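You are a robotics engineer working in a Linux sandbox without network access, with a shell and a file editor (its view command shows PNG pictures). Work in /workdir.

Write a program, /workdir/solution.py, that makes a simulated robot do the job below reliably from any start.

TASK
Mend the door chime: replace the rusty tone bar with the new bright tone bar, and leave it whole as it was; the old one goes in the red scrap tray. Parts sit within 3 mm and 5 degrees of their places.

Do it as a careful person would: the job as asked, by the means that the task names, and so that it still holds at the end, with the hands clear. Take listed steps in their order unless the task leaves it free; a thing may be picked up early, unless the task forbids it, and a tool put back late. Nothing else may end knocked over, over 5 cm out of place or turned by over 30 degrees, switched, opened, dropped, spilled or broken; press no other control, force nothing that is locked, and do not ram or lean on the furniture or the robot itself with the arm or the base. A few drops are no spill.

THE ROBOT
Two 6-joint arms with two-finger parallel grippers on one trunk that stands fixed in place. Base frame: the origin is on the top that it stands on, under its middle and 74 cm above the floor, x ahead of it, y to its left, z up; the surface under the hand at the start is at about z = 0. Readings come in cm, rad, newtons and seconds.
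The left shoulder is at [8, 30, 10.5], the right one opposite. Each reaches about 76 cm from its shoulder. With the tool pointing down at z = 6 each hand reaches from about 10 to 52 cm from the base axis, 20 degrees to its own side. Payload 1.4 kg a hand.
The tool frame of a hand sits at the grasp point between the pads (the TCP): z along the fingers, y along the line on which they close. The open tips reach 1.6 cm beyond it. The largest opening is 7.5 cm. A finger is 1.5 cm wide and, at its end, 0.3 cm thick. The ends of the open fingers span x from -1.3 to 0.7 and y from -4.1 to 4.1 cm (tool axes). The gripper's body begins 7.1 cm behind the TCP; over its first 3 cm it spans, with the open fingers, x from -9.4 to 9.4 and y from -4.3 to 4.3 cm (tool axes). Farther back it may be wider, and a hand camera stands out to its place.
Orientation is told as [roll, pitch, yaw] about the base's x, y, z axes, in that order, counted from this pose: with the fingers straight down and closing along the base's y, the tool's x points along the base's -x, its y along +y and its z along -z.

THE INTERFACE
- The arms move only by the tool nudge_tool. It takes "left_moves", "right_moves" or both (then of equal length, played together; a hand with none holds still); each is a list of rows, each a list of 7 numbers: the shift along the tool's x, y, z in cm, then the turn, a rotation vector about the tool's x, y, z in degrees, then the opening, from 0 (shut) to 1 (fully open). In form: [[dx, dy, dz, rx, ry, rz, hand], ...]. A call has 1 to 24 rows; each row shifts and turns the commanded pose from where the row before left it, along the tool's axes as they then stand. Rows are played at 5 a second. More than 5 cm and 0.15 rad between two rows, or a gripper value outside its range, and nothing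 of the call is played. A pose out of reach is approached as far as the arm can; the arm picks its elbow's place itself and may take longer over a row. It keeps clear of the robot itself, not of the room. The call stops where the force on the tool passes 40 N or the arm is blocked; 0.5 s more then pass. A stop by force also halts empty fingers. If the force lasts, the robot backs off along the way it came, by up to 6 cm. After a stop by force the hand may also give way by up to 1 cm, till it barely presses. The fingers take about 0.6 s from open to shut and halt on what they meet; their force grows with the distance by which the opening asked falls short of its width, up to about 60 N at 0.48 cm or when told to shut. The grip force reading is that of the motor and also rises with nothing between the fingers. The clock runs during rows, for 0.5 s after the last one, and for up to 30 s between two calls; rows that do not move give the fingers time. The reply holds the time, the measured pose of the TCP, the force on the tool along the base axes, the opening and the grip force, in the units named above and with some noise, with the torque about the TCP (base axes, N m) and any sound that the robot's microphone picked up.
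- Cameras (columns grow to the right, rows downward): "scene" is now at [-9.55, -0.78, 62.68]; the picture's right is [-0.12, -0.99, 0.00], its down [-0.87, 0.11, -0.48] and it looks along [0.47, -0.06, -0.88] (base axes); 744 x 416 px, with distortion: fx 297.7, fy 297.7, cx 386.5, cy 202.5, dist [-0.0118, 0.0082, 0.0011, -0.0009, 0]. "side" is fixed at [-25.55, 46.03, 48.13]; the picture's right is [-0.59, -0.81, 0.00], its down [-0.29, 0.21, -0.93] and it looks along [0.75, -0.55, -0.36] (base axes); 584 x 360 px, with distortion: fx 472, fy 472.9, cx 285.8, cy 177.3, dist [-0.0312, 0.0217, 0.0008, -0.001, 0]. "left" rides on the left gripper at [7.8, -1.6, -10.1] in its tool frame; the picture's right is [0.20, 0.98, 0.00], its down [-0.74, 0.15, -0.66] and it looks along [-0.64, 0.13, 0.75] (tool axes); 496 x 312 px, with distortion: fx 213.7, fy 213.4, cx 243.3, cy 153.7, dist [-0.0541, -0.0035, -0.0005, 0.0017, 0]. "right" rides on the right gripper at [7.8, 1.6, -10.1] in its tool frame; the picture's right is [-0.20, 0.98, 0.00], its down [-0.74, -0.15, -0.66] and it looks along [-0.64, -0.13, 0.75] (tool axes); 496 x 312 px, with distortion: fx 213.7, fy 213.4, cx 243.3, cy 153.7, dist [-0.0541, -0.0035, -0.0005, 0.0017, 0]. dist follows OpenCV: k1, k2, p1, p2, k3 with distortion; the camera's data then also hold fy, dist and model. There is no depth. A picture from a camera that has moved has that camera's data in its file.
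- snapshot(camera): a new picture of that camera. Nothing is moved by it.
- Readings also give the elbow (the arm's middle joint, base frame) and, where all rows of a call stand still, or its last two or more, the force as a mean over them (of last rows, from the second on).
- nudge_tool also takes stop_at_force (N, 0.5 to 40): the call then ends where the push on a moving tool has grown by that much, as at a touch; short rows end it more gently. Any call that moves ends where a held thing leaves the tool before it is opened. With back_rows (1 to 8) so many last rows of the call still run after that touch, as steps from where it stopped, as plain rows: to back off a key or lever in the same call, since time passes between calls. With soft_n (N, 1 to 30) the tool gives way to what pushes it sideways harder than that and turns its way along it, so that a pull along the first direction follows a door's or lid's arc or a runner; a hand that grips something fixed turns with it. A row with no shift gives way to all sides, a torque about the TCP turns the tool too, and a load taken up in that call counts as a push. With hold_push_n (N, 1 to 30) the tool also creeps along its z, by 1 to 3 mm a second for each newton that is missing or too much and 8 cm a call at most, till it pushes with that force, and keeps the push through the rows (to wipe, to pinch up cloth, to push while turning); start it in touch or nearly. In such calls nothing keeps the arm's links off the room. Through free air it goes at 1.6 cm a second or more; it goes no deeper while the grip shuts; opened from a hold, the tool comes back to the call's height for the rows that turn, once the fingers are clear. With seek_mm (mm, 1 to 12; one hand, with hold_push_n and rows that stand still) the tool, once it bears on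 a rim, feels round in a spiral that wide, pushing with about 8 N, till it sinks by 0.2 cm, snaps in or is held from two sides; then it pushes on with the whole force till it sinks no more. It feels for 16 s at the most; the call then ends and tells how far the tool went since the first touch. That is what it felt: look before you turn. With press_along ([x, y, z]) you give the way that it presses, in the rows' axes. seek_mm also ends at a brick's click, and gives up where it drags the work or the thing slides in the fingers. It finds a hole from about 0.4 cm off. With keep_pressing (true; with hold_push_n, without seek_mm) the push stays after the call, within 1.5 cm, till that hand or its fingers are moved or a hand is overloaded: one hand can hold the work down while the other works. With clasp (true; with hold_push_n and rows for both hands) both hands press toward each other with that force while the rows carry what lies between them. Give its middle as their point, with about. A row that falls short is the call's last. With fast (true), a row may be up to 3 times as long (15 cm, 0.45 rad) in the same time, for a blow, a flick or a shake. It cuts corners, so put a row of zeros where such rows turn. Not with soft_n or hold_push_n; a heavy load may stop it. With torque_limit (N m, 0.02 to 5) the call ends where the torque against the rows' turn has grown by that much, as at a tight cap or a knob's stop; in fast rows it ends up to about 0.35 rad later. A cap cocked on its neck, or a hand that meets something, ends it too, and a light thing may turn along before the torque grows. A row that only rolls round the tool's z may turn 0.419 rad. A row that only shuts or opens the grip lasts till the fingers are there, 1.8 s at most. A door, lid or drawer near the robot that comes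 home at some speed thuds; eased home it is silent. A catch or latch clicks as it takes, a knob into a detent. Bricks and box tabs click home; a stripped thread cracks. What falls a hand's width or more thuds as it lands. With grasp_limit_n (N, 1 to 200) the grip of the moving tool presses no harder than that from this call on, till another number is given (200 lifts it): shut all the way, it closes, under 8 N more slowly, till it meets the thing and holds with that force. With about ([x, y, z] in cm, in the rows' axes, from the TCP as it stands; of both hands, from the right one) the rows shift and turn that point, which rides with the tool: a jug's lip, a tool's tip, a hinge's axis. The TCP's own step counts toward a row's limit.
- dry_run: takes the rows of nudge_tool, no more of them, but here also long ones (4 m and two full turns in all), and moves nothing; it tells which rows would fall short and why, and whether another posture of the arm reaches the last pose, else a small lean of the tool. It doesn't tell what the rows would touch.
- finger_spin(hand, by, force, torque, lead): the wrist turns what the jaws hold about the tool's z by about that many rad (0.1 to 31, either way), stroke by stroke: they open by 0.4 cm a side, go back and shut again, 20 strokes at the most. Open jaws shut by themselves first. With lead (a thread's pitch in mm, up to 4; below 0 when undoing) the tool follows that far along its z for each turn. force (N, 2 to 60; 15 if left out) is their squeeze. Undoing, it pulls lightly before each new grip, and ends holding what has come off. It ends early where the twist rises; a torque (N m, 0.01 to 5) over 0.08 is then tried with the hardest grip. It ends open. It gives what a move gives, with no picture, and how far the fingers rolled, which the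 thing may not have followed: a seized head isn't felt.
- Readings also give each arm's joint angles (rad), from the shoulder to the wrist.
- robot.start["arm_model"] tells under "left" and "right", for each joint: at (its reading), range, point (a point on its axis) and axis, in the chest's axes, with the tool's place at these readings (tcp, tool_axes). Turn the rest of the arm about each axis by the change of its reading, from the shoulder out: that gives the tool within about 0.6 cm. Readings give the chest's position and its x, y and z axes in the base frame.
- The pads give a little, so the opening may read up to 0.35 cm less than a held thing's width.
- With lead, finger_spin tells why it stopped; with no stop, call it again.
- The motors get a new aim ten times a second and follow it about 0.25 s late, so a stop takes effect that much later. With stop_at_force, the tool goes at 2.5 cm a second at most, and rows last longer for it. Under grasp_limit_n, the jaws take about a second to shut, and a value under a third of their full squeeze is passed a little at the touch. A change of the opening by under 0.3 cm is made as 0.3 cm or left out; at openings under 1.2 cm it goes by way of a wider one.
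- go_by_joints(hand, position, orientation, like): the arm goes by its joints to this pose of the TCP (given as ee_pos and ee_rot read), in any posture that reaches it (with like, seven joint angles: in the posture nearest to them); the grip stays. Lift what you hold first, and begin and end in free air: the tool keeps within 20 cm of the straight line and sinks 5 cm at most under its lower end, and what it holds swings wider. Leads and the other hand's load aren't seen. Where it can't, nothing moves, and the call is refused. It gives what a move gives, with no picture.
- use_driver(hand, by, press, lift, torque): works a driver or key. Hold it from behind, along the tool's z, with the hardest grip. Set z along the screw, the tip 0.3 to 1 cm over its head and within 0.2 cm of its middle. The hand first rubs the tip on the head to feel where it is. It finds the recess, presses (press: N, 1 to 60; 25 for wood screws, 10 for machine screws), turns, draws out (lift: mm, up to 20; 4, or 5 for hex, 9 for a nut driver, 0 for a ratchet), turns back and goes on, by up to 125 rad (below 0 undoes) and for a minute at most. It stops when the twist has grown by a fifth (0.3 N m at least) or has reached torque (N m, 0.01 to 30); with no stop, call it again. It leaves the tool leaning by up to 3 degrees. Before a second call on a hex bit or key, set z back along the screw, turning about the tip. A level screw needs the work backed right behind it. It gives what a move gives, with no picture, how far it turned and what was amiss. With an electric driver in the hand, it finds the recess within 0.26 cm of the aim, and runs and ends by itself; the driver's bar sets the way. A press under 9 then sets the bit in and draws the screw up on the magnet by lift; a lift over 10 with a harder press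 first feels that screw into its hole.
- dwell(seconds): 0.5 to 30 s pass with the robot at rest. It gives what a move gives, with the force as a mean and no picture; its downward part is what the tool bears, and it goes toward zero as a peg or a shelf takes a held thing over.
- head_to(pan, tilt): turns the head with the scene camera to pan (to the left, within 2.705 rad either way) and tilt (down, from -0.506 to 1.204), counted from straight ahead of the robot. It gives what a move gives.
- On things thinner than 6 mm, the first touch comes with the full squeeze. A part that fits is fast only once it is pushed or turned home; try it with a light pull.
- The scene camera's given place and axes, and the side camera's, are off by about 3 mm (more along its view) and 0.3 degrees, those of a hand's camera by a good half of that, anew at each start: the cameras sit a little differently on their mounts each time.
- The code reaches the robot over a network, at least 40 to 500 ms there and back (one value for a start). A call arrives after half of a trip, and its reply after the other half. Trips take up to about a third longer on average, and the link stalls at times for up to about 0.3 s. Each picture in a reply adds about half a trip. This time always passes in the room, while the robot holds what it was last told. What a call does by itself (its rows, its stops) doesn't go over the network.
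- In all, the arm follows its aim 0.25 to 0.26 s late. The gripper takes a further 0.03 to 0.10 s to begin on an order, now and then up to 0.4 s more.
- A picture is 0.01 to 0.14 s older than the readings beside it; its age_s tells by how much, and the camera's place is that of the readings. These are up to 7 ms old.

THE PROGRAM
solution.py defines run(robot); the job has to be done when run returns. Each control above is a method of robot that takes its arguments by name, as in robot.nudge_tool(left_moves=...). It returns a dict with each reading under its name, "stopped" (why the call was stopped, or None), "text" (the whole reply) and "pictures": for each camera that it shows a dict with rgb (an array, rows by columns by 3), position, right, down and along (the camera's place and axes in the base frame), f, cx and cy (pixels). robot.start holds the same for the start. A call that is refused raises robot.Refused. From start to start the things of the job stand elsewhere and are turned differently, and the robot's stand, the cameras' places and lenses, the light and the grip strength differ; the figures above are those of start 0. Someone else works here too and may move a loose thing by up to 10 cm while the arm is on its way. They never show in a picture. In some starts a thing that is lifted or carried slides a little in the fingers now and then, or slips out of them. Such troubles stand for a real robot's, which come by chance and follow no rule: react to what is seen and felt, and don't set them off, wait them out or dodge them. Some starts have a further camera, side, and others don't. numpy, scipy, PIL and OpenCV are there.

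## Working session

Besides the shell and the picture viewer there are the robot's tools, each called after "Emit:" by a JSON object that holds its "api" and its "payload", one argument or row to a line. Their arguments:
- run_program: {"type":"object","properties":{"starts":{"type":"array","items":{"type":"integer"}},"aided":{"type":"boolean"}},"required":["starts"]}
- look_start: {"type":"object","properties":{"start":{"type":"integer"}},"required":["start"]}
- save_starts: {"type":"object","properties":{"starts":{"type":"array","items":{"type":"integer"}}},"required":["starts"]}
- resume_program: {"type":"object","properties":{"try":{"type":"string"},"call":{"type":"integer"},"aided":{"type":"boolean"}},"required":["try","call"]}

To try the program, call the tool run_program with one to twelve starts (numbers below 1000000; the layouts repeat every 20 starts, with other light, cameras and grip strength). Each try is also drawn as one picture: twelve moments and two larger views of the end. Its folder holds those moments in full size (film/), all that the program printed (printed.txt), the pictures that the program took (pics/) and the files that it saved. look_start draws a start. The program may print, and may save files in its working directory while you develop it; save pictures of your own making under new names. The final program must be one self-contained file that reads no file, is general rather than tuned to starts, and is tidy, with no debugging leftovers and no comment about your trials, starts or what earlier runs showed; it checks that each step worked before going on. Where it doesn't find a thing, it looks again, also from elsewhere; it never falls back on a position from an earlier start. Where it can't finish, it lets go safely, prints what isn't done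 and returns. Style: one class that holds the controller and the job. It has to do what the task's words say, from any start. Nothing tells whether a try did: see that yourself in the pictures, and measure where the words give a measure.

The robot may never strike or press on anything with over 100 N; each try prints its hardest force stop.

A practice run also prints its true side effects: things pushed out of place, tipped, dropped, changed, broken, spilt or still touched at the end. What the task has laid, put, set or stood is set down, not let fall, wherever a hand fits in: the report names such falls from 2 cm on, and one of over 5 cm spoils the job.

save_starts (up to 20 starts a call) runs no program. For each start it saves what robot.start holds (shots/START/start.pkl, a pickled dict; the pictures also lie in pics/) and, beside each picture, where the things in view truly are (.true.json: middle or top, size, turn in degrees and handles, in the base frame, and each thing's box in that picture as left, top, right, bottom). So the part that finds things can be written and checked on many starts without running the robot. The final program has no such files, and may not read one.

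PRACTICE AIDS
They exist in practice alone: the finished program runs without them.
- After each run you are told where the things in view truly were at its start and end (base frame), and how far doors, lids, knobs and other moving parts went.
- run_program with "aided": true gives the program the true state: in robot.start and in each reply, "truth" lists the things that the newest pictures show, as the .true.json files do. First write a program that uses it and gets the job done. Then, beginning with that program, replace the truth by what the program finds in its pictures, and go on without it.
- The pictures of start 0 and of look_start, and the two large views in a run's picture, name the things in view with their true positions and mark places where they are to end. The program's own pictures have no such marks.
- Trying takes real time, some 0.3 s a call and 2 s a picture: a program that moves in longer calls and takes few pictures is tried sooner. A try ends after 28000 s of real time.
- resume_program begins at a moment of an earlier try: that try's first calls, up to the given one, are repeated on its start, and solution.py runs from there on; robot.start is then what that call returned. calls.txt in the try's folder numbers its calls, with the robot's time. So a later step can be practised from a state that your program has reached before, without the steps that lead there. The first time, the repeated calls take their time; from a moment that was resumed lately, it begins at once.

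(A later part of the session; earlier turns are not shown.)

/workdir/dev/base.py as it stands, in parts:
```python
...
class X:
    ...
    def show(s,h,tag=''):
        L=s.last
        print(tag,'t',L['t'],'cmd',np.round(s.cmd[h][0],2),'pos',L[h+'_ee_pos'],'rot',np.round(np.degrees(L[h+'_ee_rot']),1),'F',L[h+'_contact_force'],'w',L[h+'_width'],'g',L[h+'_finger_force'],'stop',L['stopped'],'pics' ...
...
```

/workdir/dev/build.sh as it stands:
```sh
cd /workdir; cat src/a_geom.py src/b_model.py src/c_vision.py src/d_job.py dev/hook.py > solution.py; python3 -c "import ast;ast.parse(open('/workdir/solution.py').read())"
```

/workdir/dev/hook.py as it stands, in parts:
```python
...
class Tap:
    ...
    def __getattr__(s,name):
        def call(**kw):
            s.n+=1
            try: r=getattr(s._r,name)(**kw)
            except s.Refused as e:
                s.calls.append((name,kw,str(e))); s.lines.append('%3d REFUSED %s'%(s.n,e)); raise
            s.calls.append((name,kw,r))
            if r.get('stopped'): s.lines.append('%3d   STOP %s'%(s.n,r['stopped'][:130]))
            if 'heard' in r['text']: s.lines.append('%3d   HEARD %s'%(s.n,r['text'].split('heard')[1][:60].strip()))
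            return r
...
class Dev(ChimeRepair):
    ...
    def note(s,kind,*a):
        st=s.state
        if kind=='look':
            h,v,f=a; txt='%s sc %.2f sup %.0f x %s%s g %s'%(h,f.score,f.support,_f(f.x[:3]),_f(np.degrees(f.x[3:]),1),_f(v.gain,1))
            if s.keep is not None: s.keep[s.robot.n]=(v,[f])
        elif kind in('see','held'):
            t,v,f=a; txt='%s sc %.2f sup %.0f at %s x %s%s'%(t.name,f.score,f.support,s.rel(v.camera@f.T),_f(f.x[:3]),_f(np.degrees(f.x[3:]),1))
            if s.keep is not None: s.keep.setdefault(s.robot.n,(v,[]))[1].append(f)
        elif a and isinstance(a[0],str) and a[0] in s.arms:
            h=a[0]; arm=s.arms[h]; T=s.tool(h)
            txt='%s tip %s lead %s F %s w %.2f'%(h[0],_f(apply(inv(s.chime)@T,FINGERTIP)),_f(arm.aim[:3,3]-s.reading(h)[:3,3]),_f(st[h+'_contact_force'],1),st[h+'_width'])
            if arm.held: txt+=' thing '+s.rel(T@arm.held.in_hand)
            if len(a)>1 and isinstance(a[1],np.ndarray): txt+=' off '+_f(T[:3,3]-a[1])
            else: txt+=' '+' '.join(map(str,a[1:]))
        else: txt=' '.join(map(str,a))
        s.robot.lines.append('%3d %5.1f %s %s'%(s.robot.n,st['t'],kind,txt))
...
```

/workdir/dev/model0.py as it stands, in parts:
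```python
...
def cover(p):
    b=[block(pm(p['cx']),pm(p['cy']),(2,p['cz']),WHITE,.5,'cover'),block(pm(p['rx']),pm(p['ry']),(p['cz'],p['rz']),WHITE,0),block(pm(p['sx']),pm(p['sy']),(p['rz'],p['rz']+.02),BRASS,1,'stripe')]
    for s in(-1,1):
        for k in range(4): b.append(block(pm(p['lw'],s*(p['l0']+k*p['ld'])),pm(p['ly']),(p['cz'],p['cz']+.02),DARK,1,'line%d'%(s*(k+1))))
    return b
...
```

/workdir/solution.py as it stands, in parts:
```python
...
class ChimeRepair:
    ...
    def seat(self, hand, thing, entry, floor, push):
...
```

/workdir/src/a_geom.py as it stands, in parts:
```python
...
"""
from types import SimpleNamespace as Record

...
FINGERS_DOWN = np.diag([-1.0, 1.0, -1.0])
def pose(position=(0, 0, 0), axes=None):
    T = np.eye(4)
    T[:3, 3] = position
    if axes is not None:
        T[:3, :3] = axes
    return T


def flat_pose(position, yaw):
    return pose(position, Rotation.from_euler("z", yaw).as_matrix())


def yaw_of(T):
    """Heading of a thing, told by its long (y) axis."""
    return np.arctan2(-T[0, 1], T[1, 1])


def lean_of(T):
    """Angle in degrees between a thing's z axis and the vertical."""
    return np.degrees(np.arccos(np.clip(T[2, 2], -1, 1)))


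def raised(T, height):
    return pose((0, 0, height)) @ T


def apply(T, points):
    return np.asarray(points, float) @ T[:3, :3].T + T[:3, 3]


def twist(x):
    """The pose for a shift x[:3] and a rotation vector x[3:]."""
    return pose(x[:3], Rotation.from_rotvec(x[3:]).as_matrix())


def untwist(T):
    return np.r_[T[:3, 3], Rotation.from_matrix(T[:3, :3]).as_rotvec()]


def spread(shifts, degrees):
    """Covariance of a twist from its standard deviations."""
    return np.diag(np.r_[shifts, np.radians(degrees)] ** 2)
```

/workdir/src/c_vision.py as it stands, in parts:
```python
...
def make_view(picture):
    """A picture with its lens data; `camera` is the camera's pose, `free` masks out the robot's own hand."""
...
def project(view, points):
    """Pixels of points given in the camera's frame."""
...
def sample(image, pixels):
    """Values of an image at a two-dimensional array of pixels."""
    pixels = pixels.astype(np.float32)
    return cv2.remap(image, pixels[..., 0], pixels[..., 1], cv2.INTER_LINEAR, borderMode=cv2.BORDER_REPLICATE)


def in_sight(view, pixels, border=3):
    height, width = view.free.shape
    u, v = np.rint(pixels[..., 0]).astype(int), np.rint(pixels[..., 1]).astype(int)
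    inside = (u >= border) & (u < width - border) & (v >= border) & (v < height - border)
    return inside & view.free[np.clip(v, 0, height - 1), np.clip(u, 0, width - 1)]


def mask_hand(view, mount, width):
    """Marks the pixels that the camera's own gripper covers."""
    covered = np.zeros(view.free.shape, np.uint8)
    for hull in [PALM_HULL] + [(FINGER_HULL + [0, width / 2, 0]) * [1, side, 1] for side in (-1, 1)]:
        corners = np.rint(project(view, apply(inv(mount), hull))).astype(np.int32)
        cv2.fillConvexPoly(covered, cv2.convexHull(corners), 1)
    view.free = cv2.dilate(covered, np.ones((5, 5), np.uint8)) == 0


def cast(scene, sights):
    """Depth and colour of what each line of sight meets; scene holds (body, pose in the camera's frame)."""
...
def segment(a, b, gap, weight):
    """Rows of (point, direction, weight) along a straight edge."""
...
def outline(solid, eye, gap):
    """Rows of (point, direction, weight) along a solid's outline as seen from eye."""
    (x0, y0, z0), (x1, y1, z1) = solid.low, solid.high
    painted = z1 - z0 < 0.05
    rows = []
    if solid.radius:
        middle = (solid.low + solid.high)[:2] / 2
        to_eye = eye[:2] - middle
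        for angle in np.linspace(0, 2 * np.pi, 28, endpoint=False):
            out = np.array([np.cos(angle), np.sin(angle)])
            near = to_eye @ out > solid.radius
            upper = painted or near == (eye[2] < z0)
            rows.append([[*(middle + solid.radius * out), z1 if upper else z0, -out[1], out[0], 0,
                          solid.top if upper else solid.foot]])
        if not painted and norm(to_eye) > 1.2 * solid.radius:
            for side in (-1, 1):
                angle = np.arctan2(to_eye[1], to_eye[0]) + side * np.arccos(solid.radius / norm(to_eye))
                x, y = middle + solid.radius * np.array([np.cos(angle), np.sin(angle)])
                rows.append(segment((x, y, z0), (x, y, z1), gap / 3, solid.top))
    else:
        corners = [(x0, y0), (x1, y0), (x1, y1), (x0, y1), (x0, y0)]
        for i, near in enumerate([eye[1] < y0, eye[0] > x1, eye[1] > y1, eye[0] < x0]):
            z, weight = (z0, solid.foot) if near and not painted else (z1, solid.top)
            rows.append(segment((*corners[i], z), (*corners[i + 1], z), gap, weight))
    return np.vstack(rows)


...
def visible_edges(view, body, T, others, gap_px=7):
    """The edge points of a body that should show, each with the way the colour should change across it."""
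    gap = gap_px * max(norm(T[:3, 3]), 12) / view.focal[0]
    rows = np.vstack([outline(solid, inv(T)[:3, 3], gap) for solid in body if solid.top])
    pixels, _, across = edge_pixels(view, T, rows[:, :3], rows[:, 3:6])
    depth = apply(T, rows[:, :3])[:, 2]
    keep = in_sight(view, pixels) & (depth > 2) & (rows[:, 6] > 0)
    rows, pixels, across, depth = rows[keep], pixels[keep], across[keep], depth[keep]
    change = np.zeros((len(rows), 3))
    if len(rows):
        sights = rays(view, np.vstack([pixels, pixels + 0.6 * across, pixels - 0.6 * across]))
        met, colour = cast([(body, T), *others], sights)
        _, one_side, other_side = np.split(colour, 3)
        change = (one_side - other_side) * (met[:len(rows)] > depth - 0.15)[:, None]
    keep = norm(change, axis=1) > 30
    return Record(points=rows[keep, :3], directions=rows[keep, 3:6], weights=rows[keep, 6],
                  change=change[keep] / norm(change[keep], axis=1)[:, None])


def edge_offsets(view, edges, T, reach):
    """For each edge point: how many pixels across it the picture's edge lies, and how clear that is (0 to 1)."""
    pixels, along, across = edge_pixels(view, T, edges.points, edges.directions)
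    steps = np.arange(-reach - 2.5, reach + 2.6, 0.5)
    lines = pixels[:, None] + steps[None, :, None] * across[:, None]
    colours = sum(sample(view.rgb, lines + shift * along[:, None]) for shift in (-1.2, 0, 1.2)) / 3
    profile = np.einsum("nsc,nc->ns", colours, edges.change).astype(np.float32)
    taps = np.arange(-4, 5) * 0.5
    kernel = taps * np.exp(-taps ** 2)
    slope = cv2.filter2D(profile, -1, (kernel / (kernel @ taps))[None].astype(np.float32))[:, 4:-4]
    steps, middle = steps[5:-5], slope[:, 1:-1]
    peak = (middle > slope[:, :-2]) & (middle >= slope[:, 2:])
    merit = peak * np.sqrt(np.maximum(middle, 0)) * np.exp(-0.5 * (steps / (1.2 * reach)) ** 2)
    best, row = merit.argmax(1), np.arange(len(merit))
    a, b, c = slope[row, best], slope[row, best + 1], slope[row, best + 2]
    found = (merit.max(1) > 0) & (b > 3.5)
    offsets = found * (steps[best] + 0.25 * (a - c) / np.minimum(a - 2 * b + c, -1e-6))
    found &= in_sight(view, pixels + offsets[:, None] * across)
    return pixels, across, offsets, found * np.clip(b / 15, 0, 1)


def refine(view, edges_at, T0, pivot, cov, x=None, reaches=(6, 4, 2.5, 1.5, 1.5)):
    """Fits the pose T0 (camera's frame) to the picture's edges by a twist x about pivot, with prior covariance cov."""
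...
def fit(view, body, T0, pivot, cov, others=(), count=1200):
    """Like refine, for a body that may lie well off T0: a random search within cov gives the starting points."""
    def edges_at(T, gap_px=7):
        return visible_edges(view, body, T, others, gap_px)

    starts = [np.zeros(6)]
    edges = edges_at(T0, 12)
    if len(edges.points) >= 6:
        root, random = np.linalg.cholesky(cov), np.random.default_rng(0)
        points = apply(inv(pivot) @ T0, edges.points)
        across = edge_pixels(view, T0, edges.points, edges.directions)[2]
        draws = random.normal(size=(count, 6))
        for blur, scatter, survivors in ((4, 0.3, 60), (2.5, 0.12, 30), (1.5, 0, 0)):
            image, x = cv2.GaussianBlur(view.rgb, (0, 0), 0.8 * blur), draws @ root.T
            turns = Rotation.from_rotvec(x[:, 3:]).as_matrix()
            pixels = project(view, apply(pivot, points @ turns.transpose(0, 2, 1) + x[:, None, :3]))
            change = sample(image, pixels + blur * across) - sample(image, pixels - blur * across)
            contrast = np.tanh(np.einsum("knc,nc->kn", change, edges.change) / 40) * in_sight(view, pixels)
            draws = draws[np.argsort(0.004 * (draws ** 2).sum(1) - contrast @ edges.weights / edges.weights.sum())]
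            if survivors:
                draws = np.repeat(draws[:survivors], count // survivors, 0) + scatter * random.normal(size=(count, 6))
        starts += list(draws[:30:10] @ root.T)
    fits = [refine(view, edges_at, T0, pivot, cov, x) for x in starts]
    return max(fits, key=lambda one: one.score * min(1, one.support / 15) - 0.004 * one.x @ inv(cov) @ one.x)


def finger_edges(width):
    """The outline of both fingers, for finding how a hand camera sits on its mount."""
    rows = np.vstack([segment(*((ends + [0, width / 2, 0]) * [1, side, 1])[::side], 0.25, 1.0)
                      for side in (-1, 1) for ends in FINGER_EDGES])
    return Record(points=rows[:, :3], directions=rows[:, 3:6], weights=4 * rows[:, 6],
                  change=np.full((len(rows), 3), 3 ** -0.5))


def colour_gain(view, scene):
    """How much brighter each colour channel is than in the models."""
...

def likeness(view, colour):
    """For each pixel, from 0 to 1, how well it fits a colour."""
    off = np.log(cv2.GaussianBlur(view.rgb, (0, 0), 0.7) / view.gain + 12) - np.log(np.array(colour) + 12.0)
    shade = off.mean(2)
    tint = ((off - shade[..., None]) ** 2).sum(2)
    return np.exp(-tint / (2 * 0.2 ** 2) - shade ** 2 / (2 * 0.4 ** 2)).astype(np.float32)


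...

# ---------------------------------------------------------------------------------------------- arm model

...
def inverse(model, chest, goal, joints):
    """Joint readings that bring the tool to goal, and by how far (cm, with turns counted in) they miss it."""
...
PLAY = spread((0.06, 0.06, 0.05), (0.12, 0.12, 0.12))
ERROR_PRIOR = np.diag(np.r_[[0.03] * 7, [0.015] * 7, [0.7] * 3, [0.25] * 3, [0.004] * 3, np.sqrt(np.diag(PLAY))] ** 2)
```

View /tmp/a.png

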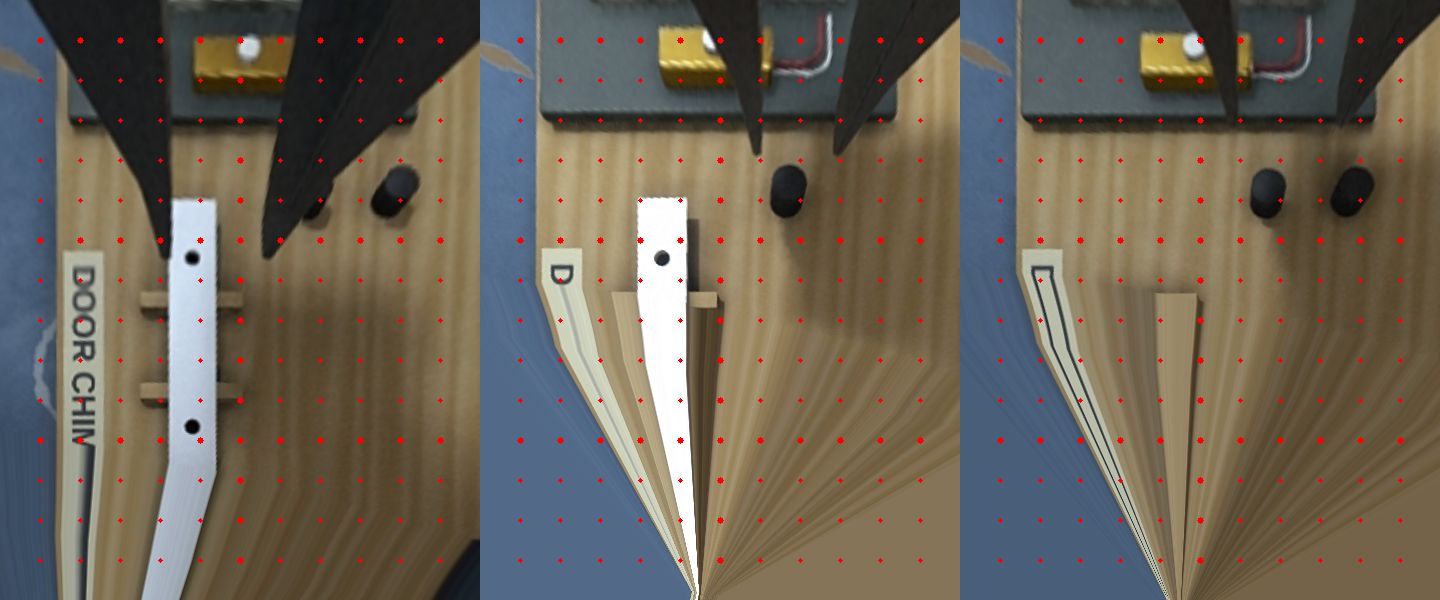

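```bash
cd /workdir && cp -r src src_v1 && python3 - <<'E'
import re
p='src/a_geom.py'; s=open(p).read()
s=s.replace('''def spread(shifts, degrees):''','''def between(A, B, share):
    turn = Rotation.from_matrix(B[:3, :3] @ A[:3, :3].T).as_rotvec()
    return pose(A[:3, 3] + share * (B - A)[:3, 3], Rotation.from_rotvec(share * turn).as_matrix() @ A[:3, :3])


def spread(shifts, degrees):''')
s=s.replace('''def flat_pose(position, yaw):''','''def flat_pose(position=(0, 0, 0), yaw=0.0):''')
s=s.replace("from types import","from itertools import product\nfrom types import")
open(p,'w').write(s)
E
cat > src/b_model.py <<'E'

# -------------------------------------------------------------------------------------------------- models

TABLE, WOOD, SLATE, CREAM = (70, 100, 140), (165, 132, 82), (62, 74, 72), (175, 175, 163)
WHITE, RUBBER, BRASS, RUST = (195, 195, 200), (42, 42, 46), (125, 88, 18), (105, 55, 28)
STEEL, ZINC, RED = (185, 188, 210), (125, 125, 130), (160, 28, 38)


def block(half_x, half_y, z, colour, at=(0, 0), top=1.0, foot=0.0, shiny=False):
    """A box; top and foot weigh its upper edges and, where a side is in view, its lower ones.

    A shiny solid may show lighter or darker than what lies behind it.
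    """
    return Record(low=np.array([at[0] - half_x, at[1] - half_y, z[0]], float), radius=0.0, top=top, foot=foot,
                  high=np.array([at[0] + half_x, at[1] + half_y, z[1]], float), colour=np.array(colour, float),
                  shiny=shiny)


def post(radius, z, colour, at=(0, 0), top=1.0, foot=0.0, shiny=False):
    """An upright cylinder; one of no height stands for a hole."""
    solid = block(radius, radius, z, colour, at, top, foot, shiny)
    solid.radius = radius
    return solid


def shifted(body, by):
    return [Record(**{**vars(solid), "low": solid.low + by, "high": solid.high + by}) for solid in body]


def corners(solid):
    return np.array(list(product(*zip(solid.low, solid.high))))


BOARD_TOP, PLATE_TOP, BASE_TOP, BAR_SEAT, PIN_TOP = 1.2, 1.9, 2.5, 3.6, 5.05
BAR_THICKNESS, BAR_X, PIN_Y, COVER_SEAT, COVER_ROOF, TRAY_FLOOR = 0.3, -4.0, 4.0, 2.0, 4.2, 0.3
KEEPER_SEAT, KEEPER_MIDDLE, RESTS = BAR_SEAT + BAR_THICKNESS, np.array([0, 0, 0.75]), (-2.5, -25.5, 2.0)

# The repair board with what is fixed on it, in the chime's frame: origin on the table under its middle,
# y along the bars.
BENCH = [
    block(60, 90, (-1, 0), TABLE, top=0),
    block(13.2, 34.9, (0, BOARD_TOP), WOOD, (4, 0), top=0.5),
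    block(8.5, 14.5, (BOARD_TOP, PLATE_TOP), SLATE),
    block(2.5, 0.9, (PLATE_TOP, 2.8), BRASS, (0, -12.6), top=0.2),
    post(0.5, (2.8, 3.3), WHITE, (0, -12.6), top=0),
    block(6.0, 9.47, (PLATE_TOP, BASE_TOP), CREAM),
    block(1.3, 2.8, (BASE_TOP, 5.0), ZINC, top=0),
    block(1.1, 8.0, (BAR_SEAT, KEEPER_SEAT), BRASS, (-BAR_X, 0)),
    *(post(0.78, (KEEPER_SEAT, 5.3), RUBBER, (-BAR_X, y), top=0.3) for y in (-PIN_Y, PIN_Y)),
    *(post(0.3, (BASE_TOP, PIN_TOP), ZINC, (BAR_X, y), top=0) for y in (-PIN_Y, PIN_Y)),
    *(block(2.45, 0.35, (BOARD_TOP, RESTS[2]), WOOD, (RESTS[0], RESTS[1] + y), top=0) for y in (-2.2, 2.2)),
    block(1.0, 6.0, (BOARD_TOP, BOARD_TOP + 0.01), (185, 180, 150), (-7.85, -26.5), top=0),
]

# The loose things, each with its origin in the middle of its underside.
COVER = [
    block(6.43, 9.92, (0, COVER_ROOF), WHITE, top=0.4),
    block(1.8, 6.9, (COVER_ROOF, 5.6), WHITE, top=0),
    block(0.3, 6.0, (5.6, 5.62), BRASS),
    *(block(0.12, 8.5, (COVER_ROOF, COVER_ROOF + 0.01), RUBBER, (side * (2.8 + 0.8 * i), 0))
      for side in (-1, 1) for i in range(4)),
]
KEEPER = [post(0.78, (0, 1.4), RUBBER, foot=0.7)]
RUSTY_BAR = [block(1.1, 6.75, (0, BAR_THICKNESS), RUST, foot=0.6)]
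BRIGHT_BAR = [
    block(1.1, 6.75, (0, BAR_THICKNESS), STEEL, shiny=True),
    *(post(0.38, (BAR_THICKNESS, BAR_THICKNESS + 0.01), RUBBER, (0, y), top=0.4, shiny=True) for y in (-PIN_Y, PIN_Y)),
]
TRAY = [
    block(5.5, 8.5, (0, TRAY_FLOOR), RED, top=0),
    *(block(0.2, 8.5, (0, 3.0), RED, (x, 0), foot=0.3) for x in (-5.3, 5.3)),
    *(block(5.5, 0.2, (0, 3.0), RED, (0, y), foot=0.3) for y in (-8.3, 8.3)),
]

# The hand, in the tool frame. The finger is the one at +y, measured from its gripping face.
FINGERTIP = np.array([0.2, 0.0, 1.6])
FINGER_EDGES = np.array([[(0.70, 0.31, 1.06), (0.69, 0.64, -0.75)], [(0.69, 0.88, -1.56), (0.67, 2.11, -4.47)],
                         [(-3.90, 0.12, -2.28), (-1.60, -0.02, 0.20)]])
FINGER_HULL = np.array([(0.7, 0, 1.6), (-0.3, 0, 1.6), (0.7, 0.3, 1.55), (-0.3, 0.3, 1.55), (0.7, 0.5, 0.3),
                        (-1.6, 0, 0.2), (0.7, 0.8, -1), (-3.3, 0.1, -1.7), (0.7, 2.5, -5.3), (0.7, 2.5, -7),
                        (0.7, 0, -7), (-5.0, 0.1, -3.6), (-4.4, 2.5, -6.3), (-4.4, 0, -7)])
PALM_HULL = np.array(list(product((-3, 0.8), (-4.8, 4.8), (-6.4, -9))))
CAMERA_HULL = np.array(list(product((6.5, 9.4), (-3.5, 0, 3.5), (-8.5, -12))))


def fingers(width):
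    return [(FINGER_HULL + [0, width / 2, 0]) * [1, side, 1] for side in (-1, 1)]


def hand_pose(tip, yaw, tilt):
    """The tool's pose with its fingertips at tip and its body leaning by tilt degrees to the camera's side."""
    axes = Rotation.from_euler("ZY", [yaw, -np.radians(tilt)]).as_matrix() @ FINGERS_DOWN
    return pose(tip - axes @ FINGERTIP, axes)


def top_level(scene, points, grow=0.0):
    """The height of the highest solid within grow of each point's place; scene holds (body, pose)."""
    level = np.zeros(points.shape[:-1])
    for body, T in scene:
        back = flat_pose(yaw=-yaw_of(T))
        places = points[..., :2] @ back[:2, :2].T
        for solid in body:
            box = apply(back @ T, corners(solid))
            inside = ((places > box.min(0)[:2] - grow) & (places < box.max(0)[:2] + grow)).all(-1)
            level = np.maximum(level, inside * box[:, 2].max())
    return level
E
python3 - <<'E'
p='/workdir/src/c_vision.py'; s=open(p).read()
def rep(a,b):
    global s
    assert s.count(a)==1,a
    s=s.replace(a,b)
rep('''    for hull in [PALM_HULL] + [(FINGER_HULL + [0, width / 2, 0]) * [1, side, 1] for side in (-1, 1)]:
        corners = np.rint(project(view, apply(inv(mount), hull))).astype(np.int32)
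        cv2.fillConvexPoly(covered, cv2.convexHull(corners), 1)''','''    for hull in [PALM_HULL, *fingers(width)]:
        pixels = np.rint(project(view, apply(inv(mount), hull))).astype(np.int32)
        cv2.fillConvexPoly(covered, cv2.convexHull(pixels), 1)''')
rep('''            upper = painted or near == (eye[2] < z0)
            rows.append([[*(middle + solid.radius * out), z1 if upper else z0, -out[1], out[0], 0,
                          solid.top if upper else solid.foot]])''','''            upper = painted or near == (eye[2] < z0)
            weight = solid.top * (to_eye @ out > -0.5) if painted else solid.top if upper else solid.foot
            rows.append([[*(middle + solid.radius * out), z1 if upper else z0, -out[1], out[0], 0, weight]])''')
rep('''        corners = [(x0, y0), (x1, y0), (x1, y1), (x0, y1), (x0, y0)]''','''        ring = [(x0, y0), (x1, y0), (x1, y1), (x0, y1), (x0, y0)]''')
rep('''            z, weight = (z0, solid.foot) if near and not painted else (z1, solid.top)
            rows.append(segment((*corners[i], z), (*corners[i + 1], z), gap, weight))
    return np.vstack(rows)''','''            z, weight = (z0, solid.foot) if near and not painted and not solid.shiny else (z1, solid.top)
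            rows.append(segment((*ring[i], z), (*ring[i + 1], z), gap, weight))
    rows = np.vstack(rows)
    return np.c_[rows, np.full(len(rows), solid.shiny)]''')
rep('''    """Rows of (point, direction, weight) along a solid's outline as seen from eye."""''','''    """Rows of (point, direction, weight, shiny) along a solid's outline as seen from eye."""''')
rep('''        change = (one_side - other_side) * (met[:len(rows)] > depth - 0.15)[:, None]
    keep = norm(change, axis=1) > 30
    return Record(points=rows[keep, :3], directions=rows[keep, 3:6], weights=rows[keep, 6],
''','''        change = np.where(rows[:, 7:], 50, one_side - other_side) * (met[:len(rows)] > depth - 0.15)[:, None]
    keep = norm(change, axis=1) > 35
    return Record(points=rows[keep, :3], directions=rows[keep, 3:6], weights=rows[keep, 6], shiny=rows[keep, 7] > 0,
''')
rep('''def edge_offsets(view, edges, T, reach):''','''def contrast(edges, change):
    """How strongly colour changes, given for each edge point along the last axis but one, speak for that edge."""
    return np.where(edges.shiny, 0.8 * norm(change, axis=-1), (change * edges.change).sum(-1))


def edge_offsets(view, edges, T, reach):''')
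rep('''    profile = np.einsum("nsc,nc->ns", colours, edges.change).astype(np.float32)
''','')
rep('''    slope = cv2.filter2D(profile, -1, (kernel / (kernel @ taps))[None].astype(np.float32))[:, 4:-4]
''','''    change = cv2.filter2D(colours, -1, (kernel / (kernel @ taps))[None].astype(np.float32))[:, 4:-4]
    slope = contrast(edges, change.transpose(1, 0, 2)).T
''')
rep('''            contrast = np.tanh(np.einsum("knc,nc->kn", change, edges.change) / 40) * in_sight(view, pixels)
            draws = draws[np.argsort(0.004 * (draws ** 2).sum(1) - contrast @ edges.weights / edges.weights.sum())]''','''            merit = (np.tanh(contrast(edges, change) / 40) * in_sight(view, pixels)) @ edges.weights
            draws = draws[np.argsort(0.004 * (draws ** 2).sum(1) - merit / edges.weights.sum())]''')
rep('''weights=4 * rows[:, 6],
''','''weights=4 * rows[:, 6], shiny=False,
''')
i=s.index('def likeness'); j=s.index('# ---------------------------------------------------------------------------------------------- arm model')
s=s[:i]+'''def likeness(colours, model):
    """From 0 to 1, how well colours fit a model's colour, which may lie in shadow."""
    off = np.log(colours + 12) - np.log(np.asarray(model) + 12.0)
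    shade = off.mean(-1)
    tint = ((off - shade[..., None]) ** 2).sum(-1)
    return np.nan_to_num(np.exp(-tint / (2 * 0.2 ** 2) - (shade + 0.1) ** 2 / (2 * 0.4 ** 2)))


def sweep(view, plan, scene, middle, radius, count=4):
    """Likely poses, best first, of a thing with that solid's colour and outline resting on the scene near middle."""
    half = (plan.high - plan.low)[:2] / 2
    cell, rim = np.clip(half[0] / 5, 0.2, 0.5), max(0.7, 0.25 * half[0])
    reach = int((norm(half) + 1.4 * rim) / cell) + 1
    axis = np.arange(-int(radius / cell) - reach, int(radius / cell) + reach + 1) * cell
    places = np.stack(np.meshgrid(middle[0] + axis, middle[1] + axis, indexing="ij"), -1)
    level = top_level(scene, places)
    points = apply(inv(view.camera), np.dstack([places, level + plan.high[2] * (0.6 if plan.radius else 1)]))
    pixels = project(view, points)
    colours = sample(cv2.GaussianBlur(view.rgb, (0, 0), 0.7), pixels) / view.gain
    behind = cast([(body, inv(view.camera) @ T) for body, T in scene], points.reshape(-1, 3))[1]
    alike = likeness(colours, plan.colour)
    alike /= alike + likeness(colours, behind.reshape(colours.shape)) + 0.15
    alike = np.where(in_sight(view, pixels) & (points[..., 2] > 2), alike, 0.25).astype(np.float32)
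    u, v = np.meshgrid(*[np.arange(-reach, reach + 1) * cell] * 2, indexing="ij")
    yaws, scores = np.radians([0] if plan.radius else np.arange(-90, 90, 5)), []
    for yaw in yaws:
        a, b = abs(u * np.cos(yaw) + v * np.sin(yaw)), abs(v * np.cos(yaw) - u * np.sin(yaw))
        beyond = np.hypot(a, b) - plan.radius if plan.radius else np.maximum(a - half[0], b - half[1])
        inner, ring = beyond < 0, (beyond > 0.4 * rim) & (beyond < 1.4 * rim)
        scores.append(cv2.filter2D(alike, -1, (inner / inner.sum() - ring / ring.sum()).astype(np.float32)))
    score, best_yaw = np.max(scores, 0), np.argmax(scores, 0)
    score[norm(places - middle[:2], axis=-1) > radius] = -1
    found = []
    while len(found) < count and score.max() > 0.15:
        at = np.unravel_index(score.argmax(), score.shape)
        found.append(flat_pose((*places[at], level[at]), yaws[best_yaw[at]]))
        score[norm(places - places[at], axis=-1) < max(1.5 * half[0], 0.5 * half[1])] = -1
    return found


'''+s[j:]
open(p,'w').write(s)
E
cat > src/d_job.py <<'E'

# ------------------------------------------------------------------------------------------------- the job

class ChimeRepair:
    """The controller of both arms and the job. A step that does not work raises RuntimeError."""

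    FULL_OPENING, FULL_GRIP, SOFT_GRIP, HARDEST_PUSH = 7.5, 200, 22, 30
    HEADING = {"right": np.pi / 2, "left": -np.pi / 2}
    ATTEMPTS = 5

    def __init__(self, robot):
        self.robot, self.state, self.heard = robot, robot.start, ""
        self.chest = pose(self.state["chest position"], np.array(self.state["chest axes"]).T)
        self.arms = {hand: self.new_arm(hand) for hand in self.HEADING}
        self.chime = None
        self.cover = self.new_thing("cover", COVER, (0, 0, COVER_SEAT), 3.6, COVER_ROOF + 0.25, entry=0.8, snaps=True)
        self.keepers = [self.new_thing("keeper", KEEPER, (BAR_X, y, KEEPER_SEAT), 1.6, 0.3,
                                       entry=PIN_TOP - KEEPER_SEAT, snaps=True) for y in (PIN_Y, -PIN_Y)]
        self.rusty, self.bright = [self.new_thing(name, body, (BAR_X, 0, BAR_SEAT), 2.2, -0.35, PIN_TOP - BAR_SEAT)
                                   for name, body in (("rusty bar", RUSTY_BAR), ("bright bar", BRIGHT_BAR))]
        self.tray = self.new_thing("scrap tray", TRAY)
        self.things = [self.cover, *self.keepers, self.rusty, self.bright, self.tray]

    @staticmethod
    def new_thing(name, body, seat=(0, 0, 0), width=0.0, grip_level=0.0, entry=0.0, snaps=False):
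        """seat is its place in the chime, entry how far above that it is free, T its pose as last known."""
        height = max(solid.high[2] for solid in body)
        plan = Record(**{**vars(body[0]), "high": np.r_[body[0].high[:2], min(height, COVER_ROOF)]})
        return Record(name=name, body=body, plan=plan, height=height, seat=np.array(seat, float), width=width,
                      grip_level=grip_level, entry=entry, snaps=snaps, small=body is KEEPER,
                      T=None, seated=False, fallen=False, in_hand=None, as_gripped=None, parking=None)

    def new_arm(self, hand):
        view = make_view(self.robot.start["pictures"][hand])
        told_mount = inv(self.reading(hand)) @ view.camera
        return Record(model=self.state["arm_model"][hand], aim=self.reading(hand), held=None, resting=True,
                      rest=self.reading(hand)[:3, 3] + [0, 0, 3], opening=self.state[hand + "_width"],
                      told_mount=told_mount, mount=told_mount, mount_cov=spread((0.1, 0.1, 0.25), (0.15, 0.15, 0.15)),
                      error=np.zeros(len(ERROR_PRIOR)), error_cov=ERROR_PRIOR.copy())

    def note(self, *words):
        pass

    # ---- where the hands are

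    def reading(self, hand):
        axes = Rotation.from_euler("xyz", self.state[hand + "_ee_rot"]).as_matrix() @ FINGERS_DOWN
        return pose(self.state[hand + "_ee_pos"], axes)

    def error_map(self, hand, joints=None):
        joints = self.state[hand + "_joint angles"] if joints is None else joints
        return error_map(self.arms[hand].model, self.chest, joints)

    def tool(self, hand):
        """The tool's true pose, as far as it is known."""
        return self.reading(hand) @ twist(self.error_map(hand) @ self.arms[hand].error)

    def solve(self, hand, goal):
        """The reading at which the tool truly stands at goal, and how far the arm falls short of that."""
        arm = self.arms[hand]
        joints = self.state[hand + "_joint angles"]
        for _ in range(2):
            reading = goal @ inv(twist(self.error_map(hand, joints) @ arm.error))
            joints, miss = inverse(arm.model, self.chest, reading, joints)
        return goal @ inv(twist(self.error_map(hand, joints) @ arm.error)), miss

    def reaches(self, hand, goal):
        """Whether the arm gets to goal and to well above it, with some tilt to spare."""
        steeper = goal @ twist([0, 0, 0, 0, np.radians(4), 0])
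        return all(self.solve(hand, T)[1] < 0.1 for T in (raised(steeper, 4), goal))

    def scene(self, *but):
        """The bench and all things of known place."""
        return [(BENCH, self.chime)] + [(thing.body, thing.T) for thing in self.things
                                        if thing.T is not None and not any(thing is other for other in but)]

    # ---- moving

    def play(self, hand, aims, step, **options):
        """Leads the commanded pose through aims in straight lines."""
        arm = self.arms[hand]
        opening = float(np.clip(arm.opening / self.FULL_OPENING, 0, 1))
        path, at = [], arm.aim
        for aim in aims:
            x = untwist(inv(at) @ aim)
            count = int(max(1, np.ceil(norm(x[:3]) / step), np.ceil(norm(x[3:]) / 0.12)))
            path += [at @ twist(x * (i + 1) / count) for i in range(count)]
            at = aim
        for first in range(0, len(path), 24):
            rows, before = [], self.reading(hand)
            for aim in path[first:first + 24]:
                x = untwist(inv(at if rows else arm.aim) @ aim)
                rows.append([*x[:3].tolist(), *np.degrees(x[3:]).tolist(), opening])
                at = aim
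            self.state = self.robot.nudge_tool(**{hand + "_moves": rows}, **options)
            self.heard += self.state.get("heard") or ""
            arm.aim = self.reading(hand) if self.state["stopped"] else at
            self.loosen(arm, norm((self.reading(hand) - before)[:3, 3]))
            if arm.held:
                self.check_hold(hand)
            if self.state["stopped"]:
                raise RuntimeError(f"the {hand} hand was stopped")

    @staticmethod
    def loosen(arm, distance):
        """The play in the joints is known only until the arm moves on."""
        keep = np.r_[np.ones(len(arm.error) - 6), np.full(6, np.exp(-0.1 - distance))]
        arm.error *= keep
        arm.error_cov *= np.outer(keep, keep)
        arm.error_cov[-6:, -6:] += (1 - keep[-1] ** 2) * PLAY

    def check_hold(self, hand):
        arm = self.arms[hand]
        thing = arm.held
        thing.T = self.tool(hand) @ thing.in_hand
        if self.state[hand + "_width"] < 0.4 * thing.width or "left the tool" in (self.state["stopped"] or ""):
            arm.held, thing.fallen = None, True
            level = top_level(self.scene(thing), thing.T[:3, 3])
            thing.T = flat_pose((*thing.T[:2, 3], min(level, thing.T[2, 3])), yaw_of(thing.T))
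            raise RuntimeError(f"the {thing.name} slipped out of the fingers")

    def move(self, hand, *goals, step=1.0):
        """Takes the tool through true poses."""
        self.play(hand, [self.solve(hand, goal)[0] for goal in goals], step)
        self.note("move", hand, goals[-1][:3, 3])

    def shift(self, hand, by, step=0.5):
        """Shifts the commanded pose, in the base's axes."""
        self.play(hand, [pose(by) @ self.arms[hand].aim], step)

    def settle(self, hand, goal, within):
        """Creeps against the joints' friction until the tool is at goal."""
        arm = self.arms[hand]
        for _ in range(6):
            now = self.tool(hand)
            off = (goal - now)[:3, 3]
            off[2] *= abs(off[2]) > 0.15
            turn = Rotation.from_matrix(goal[:3, :3] @ now[:3, :3].T)
            if norm(off) < within and turn.magnitude() < 0.1 * within + 0.005:
                break
            self.play(hand, [pose(arm.aim[:3, 3] + 0.9 * off, (turn ** 0.7).as_matrix() @ arm.aim[:3, :3])], 0.5)
        self.note("settled", hand, goal[:3, 3])

    def sink(self, hand, goal, step=0.4):
        """Lowers the tool in line with goal until it is there or something bears it."""
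        arm = self.arms[hand]
        free_aim, stalled = arm.aim, 0.0
        while stalled < 0.85:
            off = (goal - self.tool(hand))[:3, 3]
            if off[2] > -0.07:
                return
            down = np.clip(-0.8 * off[2], 0.15, step)
            self.shift(hand, (0.7 * off[0], 0.7 * off[1], -down))
            self.note("sink", hand, goal[:3, 3])
            stalled += down
            if (goal - self.tool(hand))[2, 3] - off[2] > 0.4 * down:
                free_aim, stalled = arm.aim, 0.0
        self.play(hand, [raised(free_aim, -0.15)], 0.5)

    def travel(self, hand, goal):
        """Goes to goal on a path that clears everything, a held thing no higher than it has to be."""
        arm = self.arms[hand]
        now = self.tool(hand)
        points = np.vstack([*fingers(max(arm.opening, self.state[hand + "_width"])), CAMERA_HULL])
        if arm.held:
            low, high = arm.held.plan.low, arm.held.plan.high
            grid = product(*(np.linspace(a, b, int((b - a) / 2.5) + 2) for a, b in zip(low, high)))
            points = np.vstack([points, apply(arm.held.in_hand, list(grid))])
        distance, angle = norm((goal - now)[:2, 3]), norm(untwist(inv(now) @ goal)[3:])
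        step, margin = (1.5, 1.0) if arm.held else (2.5, 2.5)
        way = [between(now, goal, share) for share in np.linspace(0, 1, int(max(distance / step, angle / 0.1)) + 2)]
        swept = np.array([apply(T, points) for T in way])
        heights = np.array([T[2, 3] for T in way])
        lowest = heights + margin + (top_level(self.scene(arm.held), swept, 1.3) - swept[..., 2]).max(1)
        lowest = np.minimum(np.maximum.accumulate(lowest), np.maximum.accumulate(lowest[::-1])[::-1])
        way = [raised(T, lift) for T, lift in zip(way, np.maximum(lowest - heights, 0))]
        self.move(hand, *(way if distance > 1 or angle > 0.1 else []), goal, step=1.05 * step)
        if norm((arm.aim - self.reading(hand))[:3, 3]) > 2:
            arm.aim = self.reading(hand)

    def withdraw(self, hand):
        """Takes a hand out of the way."""
        arm = self.arms[hand]
        if not arm.resting:
            turned = self.tool(hand) if arm.held else hand_pose(arm.rest, self.HEADING[hand], 10)
            self.travel(hand, pose(arm.rest, turned[:3, :3]))
            arm.resting = True

    def go(self, hand, goal):
        """Travels to goal once the other hand is out of the way, and returns a picture from there."""
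        for other in self.arms:
            if other != hand:
                self.withdraw(other)
        self.arms[hand].resting = False
        self.travel(hand, goal)
        return self.look(hand)

    def set_jaws(self, hand, opening, squeeze=FULL_GRIP):
        arm = self.arms[hand]
        arm.opening = opening
        self.play(hand, [arm.aim], 1.0, grasp_limit_n=squeeze)

    # ---- looking

    def snapshot(self, camera):
        reply = self.robot.snapshot(camera=camera)
        self.heard += reply.get("heard") or ""
        return make_view(reply["pictures"][camera])

    def surroundings(self, view, *but):
        """The scene in the camera's frame."""
        return [(body, inv(view.camera) @ T) for body, T in self.scene(*but)]

    def fit_bench(self, view, pivot, cov):
        """Fits the bench, with the parts that are latched on it."""
        latched = [thing for thing in self.things if thing.seated and thing is not self.bright]
        body = BENCH + [solid for thing in latched for solid in shifted(thing.body, thing.seat)]
        found = fit(view, body, inv(view.camera) @ self.chime, pivot, cov, self.surroundings(view, *latched)[1:])
        found.good = found.score > 0.6 and found.support > 15
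        return found

    def calibrate(self, hand, view):
        """Finds how the camera sits on the hand from where the fingers show."""
        arm = self.arms[hand]
        edges = finger_edges(self.state[hand + "_width"])
        found = refine(view, lambda T: edges, inv(arm.mount), np.eye(4), arm.mount_cov, reaches=(6, 4, 3, 2, 1.5, 1.5))
        if found.score > 0.7:
            arm.mount, arm.mount_cov = inv(found.T), found.cov

    def look(self, hand):
        """A picture from the hand, whose true pose is told from the bench in it."""
        arm = self.arms[hand]
        view = self.snapshot(hand)
        mask_hand(view, arm.mount, self.state[hand + "_width"])
        reading, A = view.camera @ inv(arm.told_mount), self.error_map(hand)
        error, cov = A @ arm.error, A @ arm.error_cov @ A.T
        view.camera = reading @ twist(error) @ arm.mount
        if arm.held:
            arm.held.T = view.camera @ inv(arm.mount) @ arm.held.in_hand
        bench = self.fit_bench(view, inv(arm.mount), cov)
        if bench.good:
            gain = arm.error_cov @ A.T @ inv(cov)
            arm.error += gain @ (untwist(twist(error) @ inv(twist(bench.x))) - error)
            arm.error_cov -= gain @ (cov - bench.cov) @ gain.T
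            view.camera = reading @ twist(A @ arm.error) @ arm.mount
        view.gain = colour_gain(view, self.surroundings(view))
        self.note("look", hand, view, bench)
        if arm.held:
            self.see_held(hand, view)
        return view

    def overview(self):
        """A picture from the head, with both hands out of the way."""
        for hand in self.arms:
            self.withdraw(hand)
        view = self.snapshot("scene")
        bench = self.fit_bench(view, np.eye(4), spread((0.6, 0.6, 0.8), (0.5, 0.5, 0.5)))
        if bench.good:
            view.camera = self.chime @ inv(bench.T)
        view.gain = colour_gain(view, self.surroundings(view))
        self.note("look", "scene", view, bench)
        return view

    def fit_thing(self, thing, view, guess, shifts, degrees):
        """Fits a thing near guess; its leeway is given in level axes about its middle."""
        middle = flat_pose(apply(guess, (0, 0, thing.height / 2)), yaw_of(guess))
        found = fit(view, thing.body, inv(view.camera) @ guess, inv(view.camera) @ middle, spread(shifts, degrees),
                    self.surroundings(view, thing))
        found.pose = view.camera @ found.T
        self.note("see", thing, view, found)
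        return found

    def see_held(self, hand, view):
        """Finds how the held thing sits between the fingers. One picture cannot tell the distance of a small
        thing, so that is taken to slide only downward."""
        arm = self.arms[hand]
        thing, tool = arm.held, view.camera @ inv(arm.mount)
        leeway = ((0.05, 0.04, 0.25), (0.3, 0.3, 0.3)) if thing.small else ((0.1, 0.25, 0.25), (4, 1, 1.5))
        found = self.fit_thing(thing, view, tool @ thing.as_gripped, *leeway)
        if found.score > 0.55:
            thing.in_hand = inv(tool) @ found.pose
        thing.T = tool @ thing.in_hand

    def see(self, thing, view, guess, slack=0.4):
        """Looks for a resting thing close to guess; says whether it is there."""
        rise, lean = (0.02, 0.2) if thing.small else (0.5 * slack, 2 * slack)
        found = self.fit_thing(thing, view, guess, (slack, slack, rise), (lean, lean, 8 * slack))
        if found.score > (0.85 if thing.small else 0.7) and found.support > 8:
            thing.T = found.pose
            return True
        return False

    def spot(self, thing, view, middle, radius):
        """The pose of a thing that may lie anywhere and anyhow round middle, or None."""
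        guesses = sweep(view, thing.plan, self.scene(thing), middle, radius)
        leeway = ((0.5, 0.5, 0.05), (0.3, 0.3, 8)) if thing.small else ((1, 1, 0.8), (5, 4, 4))
        fits = [self.fit_thing(thing, view, guess, *leeway) for guess in guesses]
        fits = [found for found in fits if found.score > 0.65 and found.support > 8]
        return max(fits, key=lambda found: found.score).pose if fits else None

    def survey(self, thing, place):
        """Looks for a thing round a place from higher up, with a free hand."""
        for hand in sorted(self.arms, key=lambda hand: norm(self.arms[hand].rest[:2] - place[:2] + [0, 5])):
            heading = self.HEADING[hand]
            tip = np.array([place[0], place[1] - 7 * np.sign(heading), 14])
            for tilt in range(-10, 40, 10):
                if not self.arms[hand].held and self.solve(hand, hand_pose(tip, heading, tilt))[1] < 0.1:
                    self.arms[hand].opening = self.FULL_OPENING
                    return self.spot(thing, self.go(hand, hand_pose(tip, heading, tilt)), place, 20)
        return None

    def guesses(self, thing):
        """Where to look for a thing: where it was, then wherever it shows from farther and farther away."""
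        yield thing.T
        last = (self.chime if thing.T is None else thing.T)[:3, 3]
        if thing is not self.tray:
            yield self.survey(thing, last)
        yield self.spot(thing, self.overview(), self.chime[:3, 3], 45)
        for place in [last + [6, 6, 0], last - [6, 6, 0], *apply(self.chime, list(product((0, -14), (-22, 0, 22), [0])))]:
            yield self.survey(thing, place)

    def locate(self, thing, visit):
        """Finds a loose thing and ends over it; visit(T) takes a hand there and returns its picture."""
        for guess in self.guesses(thing):
            for _ in range(3):
                if guess is None:
                    break
                view = visit(guess)
                if not thing.fallen and self.see(thing, view, guess, 0.6):
                    return
                last, guess = guess, self.spot(thing, view, guess[:3, 3], 14)
                if guess is not None and norm(untwist(inv(last) @ guess)[:3]) < 1.5:
                    thing.T, thing.fallen = guess, False
        raise RuntimeError(f"the {thing.name} is nowhere to be seen")

    def find_chime(self):
        """Finds the closed chime with the head camera, turning the head if need be."""
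        body, plate = BENCH[:4] + shifted(COVER[:3], self.cover.seat), [([block(99, 99, (0, COVER_SEAT), WOOD)], np.eye(4))]
        view = make_view(self.robot.start["pictures"]["scene"])
        for pan, tilt in ((0, 0.9), (-0.5, 0.9), (0.5, 0.9), (None, None)):
            view.gain = np.full(3, np.percentile(view.rgb.min(2), 97) / np.mean(WHITE))
            for guess in sweep(view, self.cover.plan, plate, np.array([38, 0]), 45):
                T0 = inv(view.camera) @ raised(guess, -COVER_SEAT)
                found = fit(view, body, T0, T0, spread((0.8, 0.8, 0.3), (0.3, 0.3, 3)))
                if found.score > 0.6:
                    seen = view.camera @ found.T
                    self.chime = flat_pose((*seen[:2, 3], 0), yaw_of(seen))
                    return view
            if pan is not None:
                self.state = self.robot.head_to(pan=pan, tilt=tilt)
                view = self.snapshot("scene")
        raise RuntimeError("the chime is nowhere to be seen")

    # ---- handling

    def plan_grip(self, thing, T, target):
        """The hand, the thing's pose (turned as its symmetry allows) and the tool's pose in it for taking it to target."""
        options, scene = [], self.scene(thing)
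        turns = np.radians(range(0, 360, 30) if thing.small else (0, 180))
        for hand, turn, tilt in product(self.arms, turns, range(5, 40, 5)):
            turned = (flat_pose(T[:3, 3], yaw_of(self.chime)) if thing.small else T) @ flat_pose(yaw=turn)
            tip = np.array([0, 0, thing.grip_level + 0.5 * np.sin(np.radians(tilt))])
            grip = hand_pose(tip, self.HEADING[hand], tilt)
            points = apply(turned @ grip, np.vstack([*fingers(thing.width + 1.1), CAMERA_HULL]))
            clash = max(0, (top_level(scene, points, 0.15) - points[:, 2]).max())
            cost = tilt + 25 * abs(yaw_of(inv(self.chime) @ turned)) + 20 * (hand == "left") + 100 * clash
            options.append((cost, hand, turned, raised(grip, min(clash, max(0, -thing.grip_level)))))
        for _, hand, turned, grip in sorted(options, key=lambda option: option[0]):
            if self.reaches(hand, turned @ grip) and self.reaches(hand, target @ grip):
                return Record(hand=hand, T=turned, grip=grip)
        raise RuntimeError(f"no hand can take the {thing.name} to its place")

    def approach(self, thing, target):
        """Brings an open hand over a thing; returns the plan of the grip."""
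        plans = []

        def visit(T):
            plan = self.plan_grip(thing, T, target)
            plans.append(plan)
            self.arms[plan.hand].opening = thing.width + 1.6
            return self.go(plan.hand, raised(plan.T @ plan.grip, thing.height - thing.grip_level + 2.5))

        if thing.seated:
            visit(thing.T)
        else:
            self.locate(thing, visit)
        plan = plans[-1]
        turn = yaw_of(inv(thing.T) @ plan.T)
        thing.T = thing.T @ flat_pose(yaw=turn if thing.small else np.pi * round(turn / np.pi))
        return plan

    def grasp(self, hand, thing, grip):
        """Takes hold of a thing from close above it; grip is the tool's pose in the thing's frame."""
        arm = self.arms[hand]
        above = thing.height - thing.grip_level + 0.4

        def look_again():
            view = self.look(hand)
            if not thing.seated and not self.see(thing, view, thing.T, 0.3):
                raise RuntimeError(f"the {thing.name} is no longer in its place")

        self.move(hand, raised(thing.T @ grip, above))
        look_again()
        arm.opening = thing.width + 1.1
        self.settle(hand, raised(thing.T @ grip, above), 0.15)
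        goal = thing.T @ grip
        tip = apply(goal, FINGERTIP)
        on_the_flat = tip[2] - top_level(self.scene(thing), tip) < 0.25
        self.sink(hand, raised(goal, -0.4 * on_the_flat), 0.6)
        if (self.tool(hand) - goal)[2, 3] > 0.5:
            raise RuntimeError(f"the fingers did not get down beside the {thing.name}")
        look_again()
        self.set_jaws(hand, 0, self.SOFT_GRIP if thing.small and not thing.seated else self.FULL_GRIP)
        self.note("gripped", hand)
        if abs(self.state[hand + "_width"] - thing.width + 0.1) > 0.4:
            raise RuntimeError(f"the fingers missed the {thing.name}")
        thing.as_gripped = inv(self.tool(hand)) @ thing.T
        thing.as_gripped[1, 3] -= apply(thing.as_gripped, (0, 0, max(thing.grip_level, 0) + 0.4))[1]
        thing.in_hand, arm.held = thing.as_gripped, thing
        if thing.seated:
            thing.seated = False
            self.pull(hand)

    def pull(self, hand):
        """Draws the held part straight up off its seat."""
        start, force = self.tool(hand), self.state[hand + "_contact_force"][2]
        while (self.tool(hand) - start)[2, 3] < 0.7:
            if force - self.state[hand + "_contact_force"][2] > 36 or (self.arms[hand].aim - start)[2, 3] > 12:
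                raise RuntimeError(f"the {self.arms[hand].held.name} does not come off")
            self.shift(hand, (0, 0, 0.6), 0.3)
            self.note("pull", hand)
        self.move(hand, raised(start, max(self.arms[hand].held.entry + 0.6, (self.tool(hand) - start)[2, 3])), step=0.5)

    def carry(self, hand, T):
        return self.go(hand, T @ inv(self.arms[hand].held.in_hand))

    def let_go(self, hand):
        """Opens the fingers, draws them up and returns a picture from there."""
        arm = self.arms[hand]
        thing, arm.held = arm.held, None
        self.set_jaws(hand, thing.width + 1.1)
        self.shift(hand, (0, 0, thing.height - thing.grip_level + 2), 1.0)
        return self.look(hand)

    def lay(self, hand, T):
        """Sets the held thing down at T and sees that it stands there."""
        thing = self.arms[hand].held
        self.carry(hand, raised(T, 0.7 - min(0, thing.grip_level)))
        self.sink(hand, raised(T, -1.0) @ inv(thing.in_hand))
        thing.T = flat_pose((*thing.T[:2, 3], T[2, 3]), yaw_of(thing.T))
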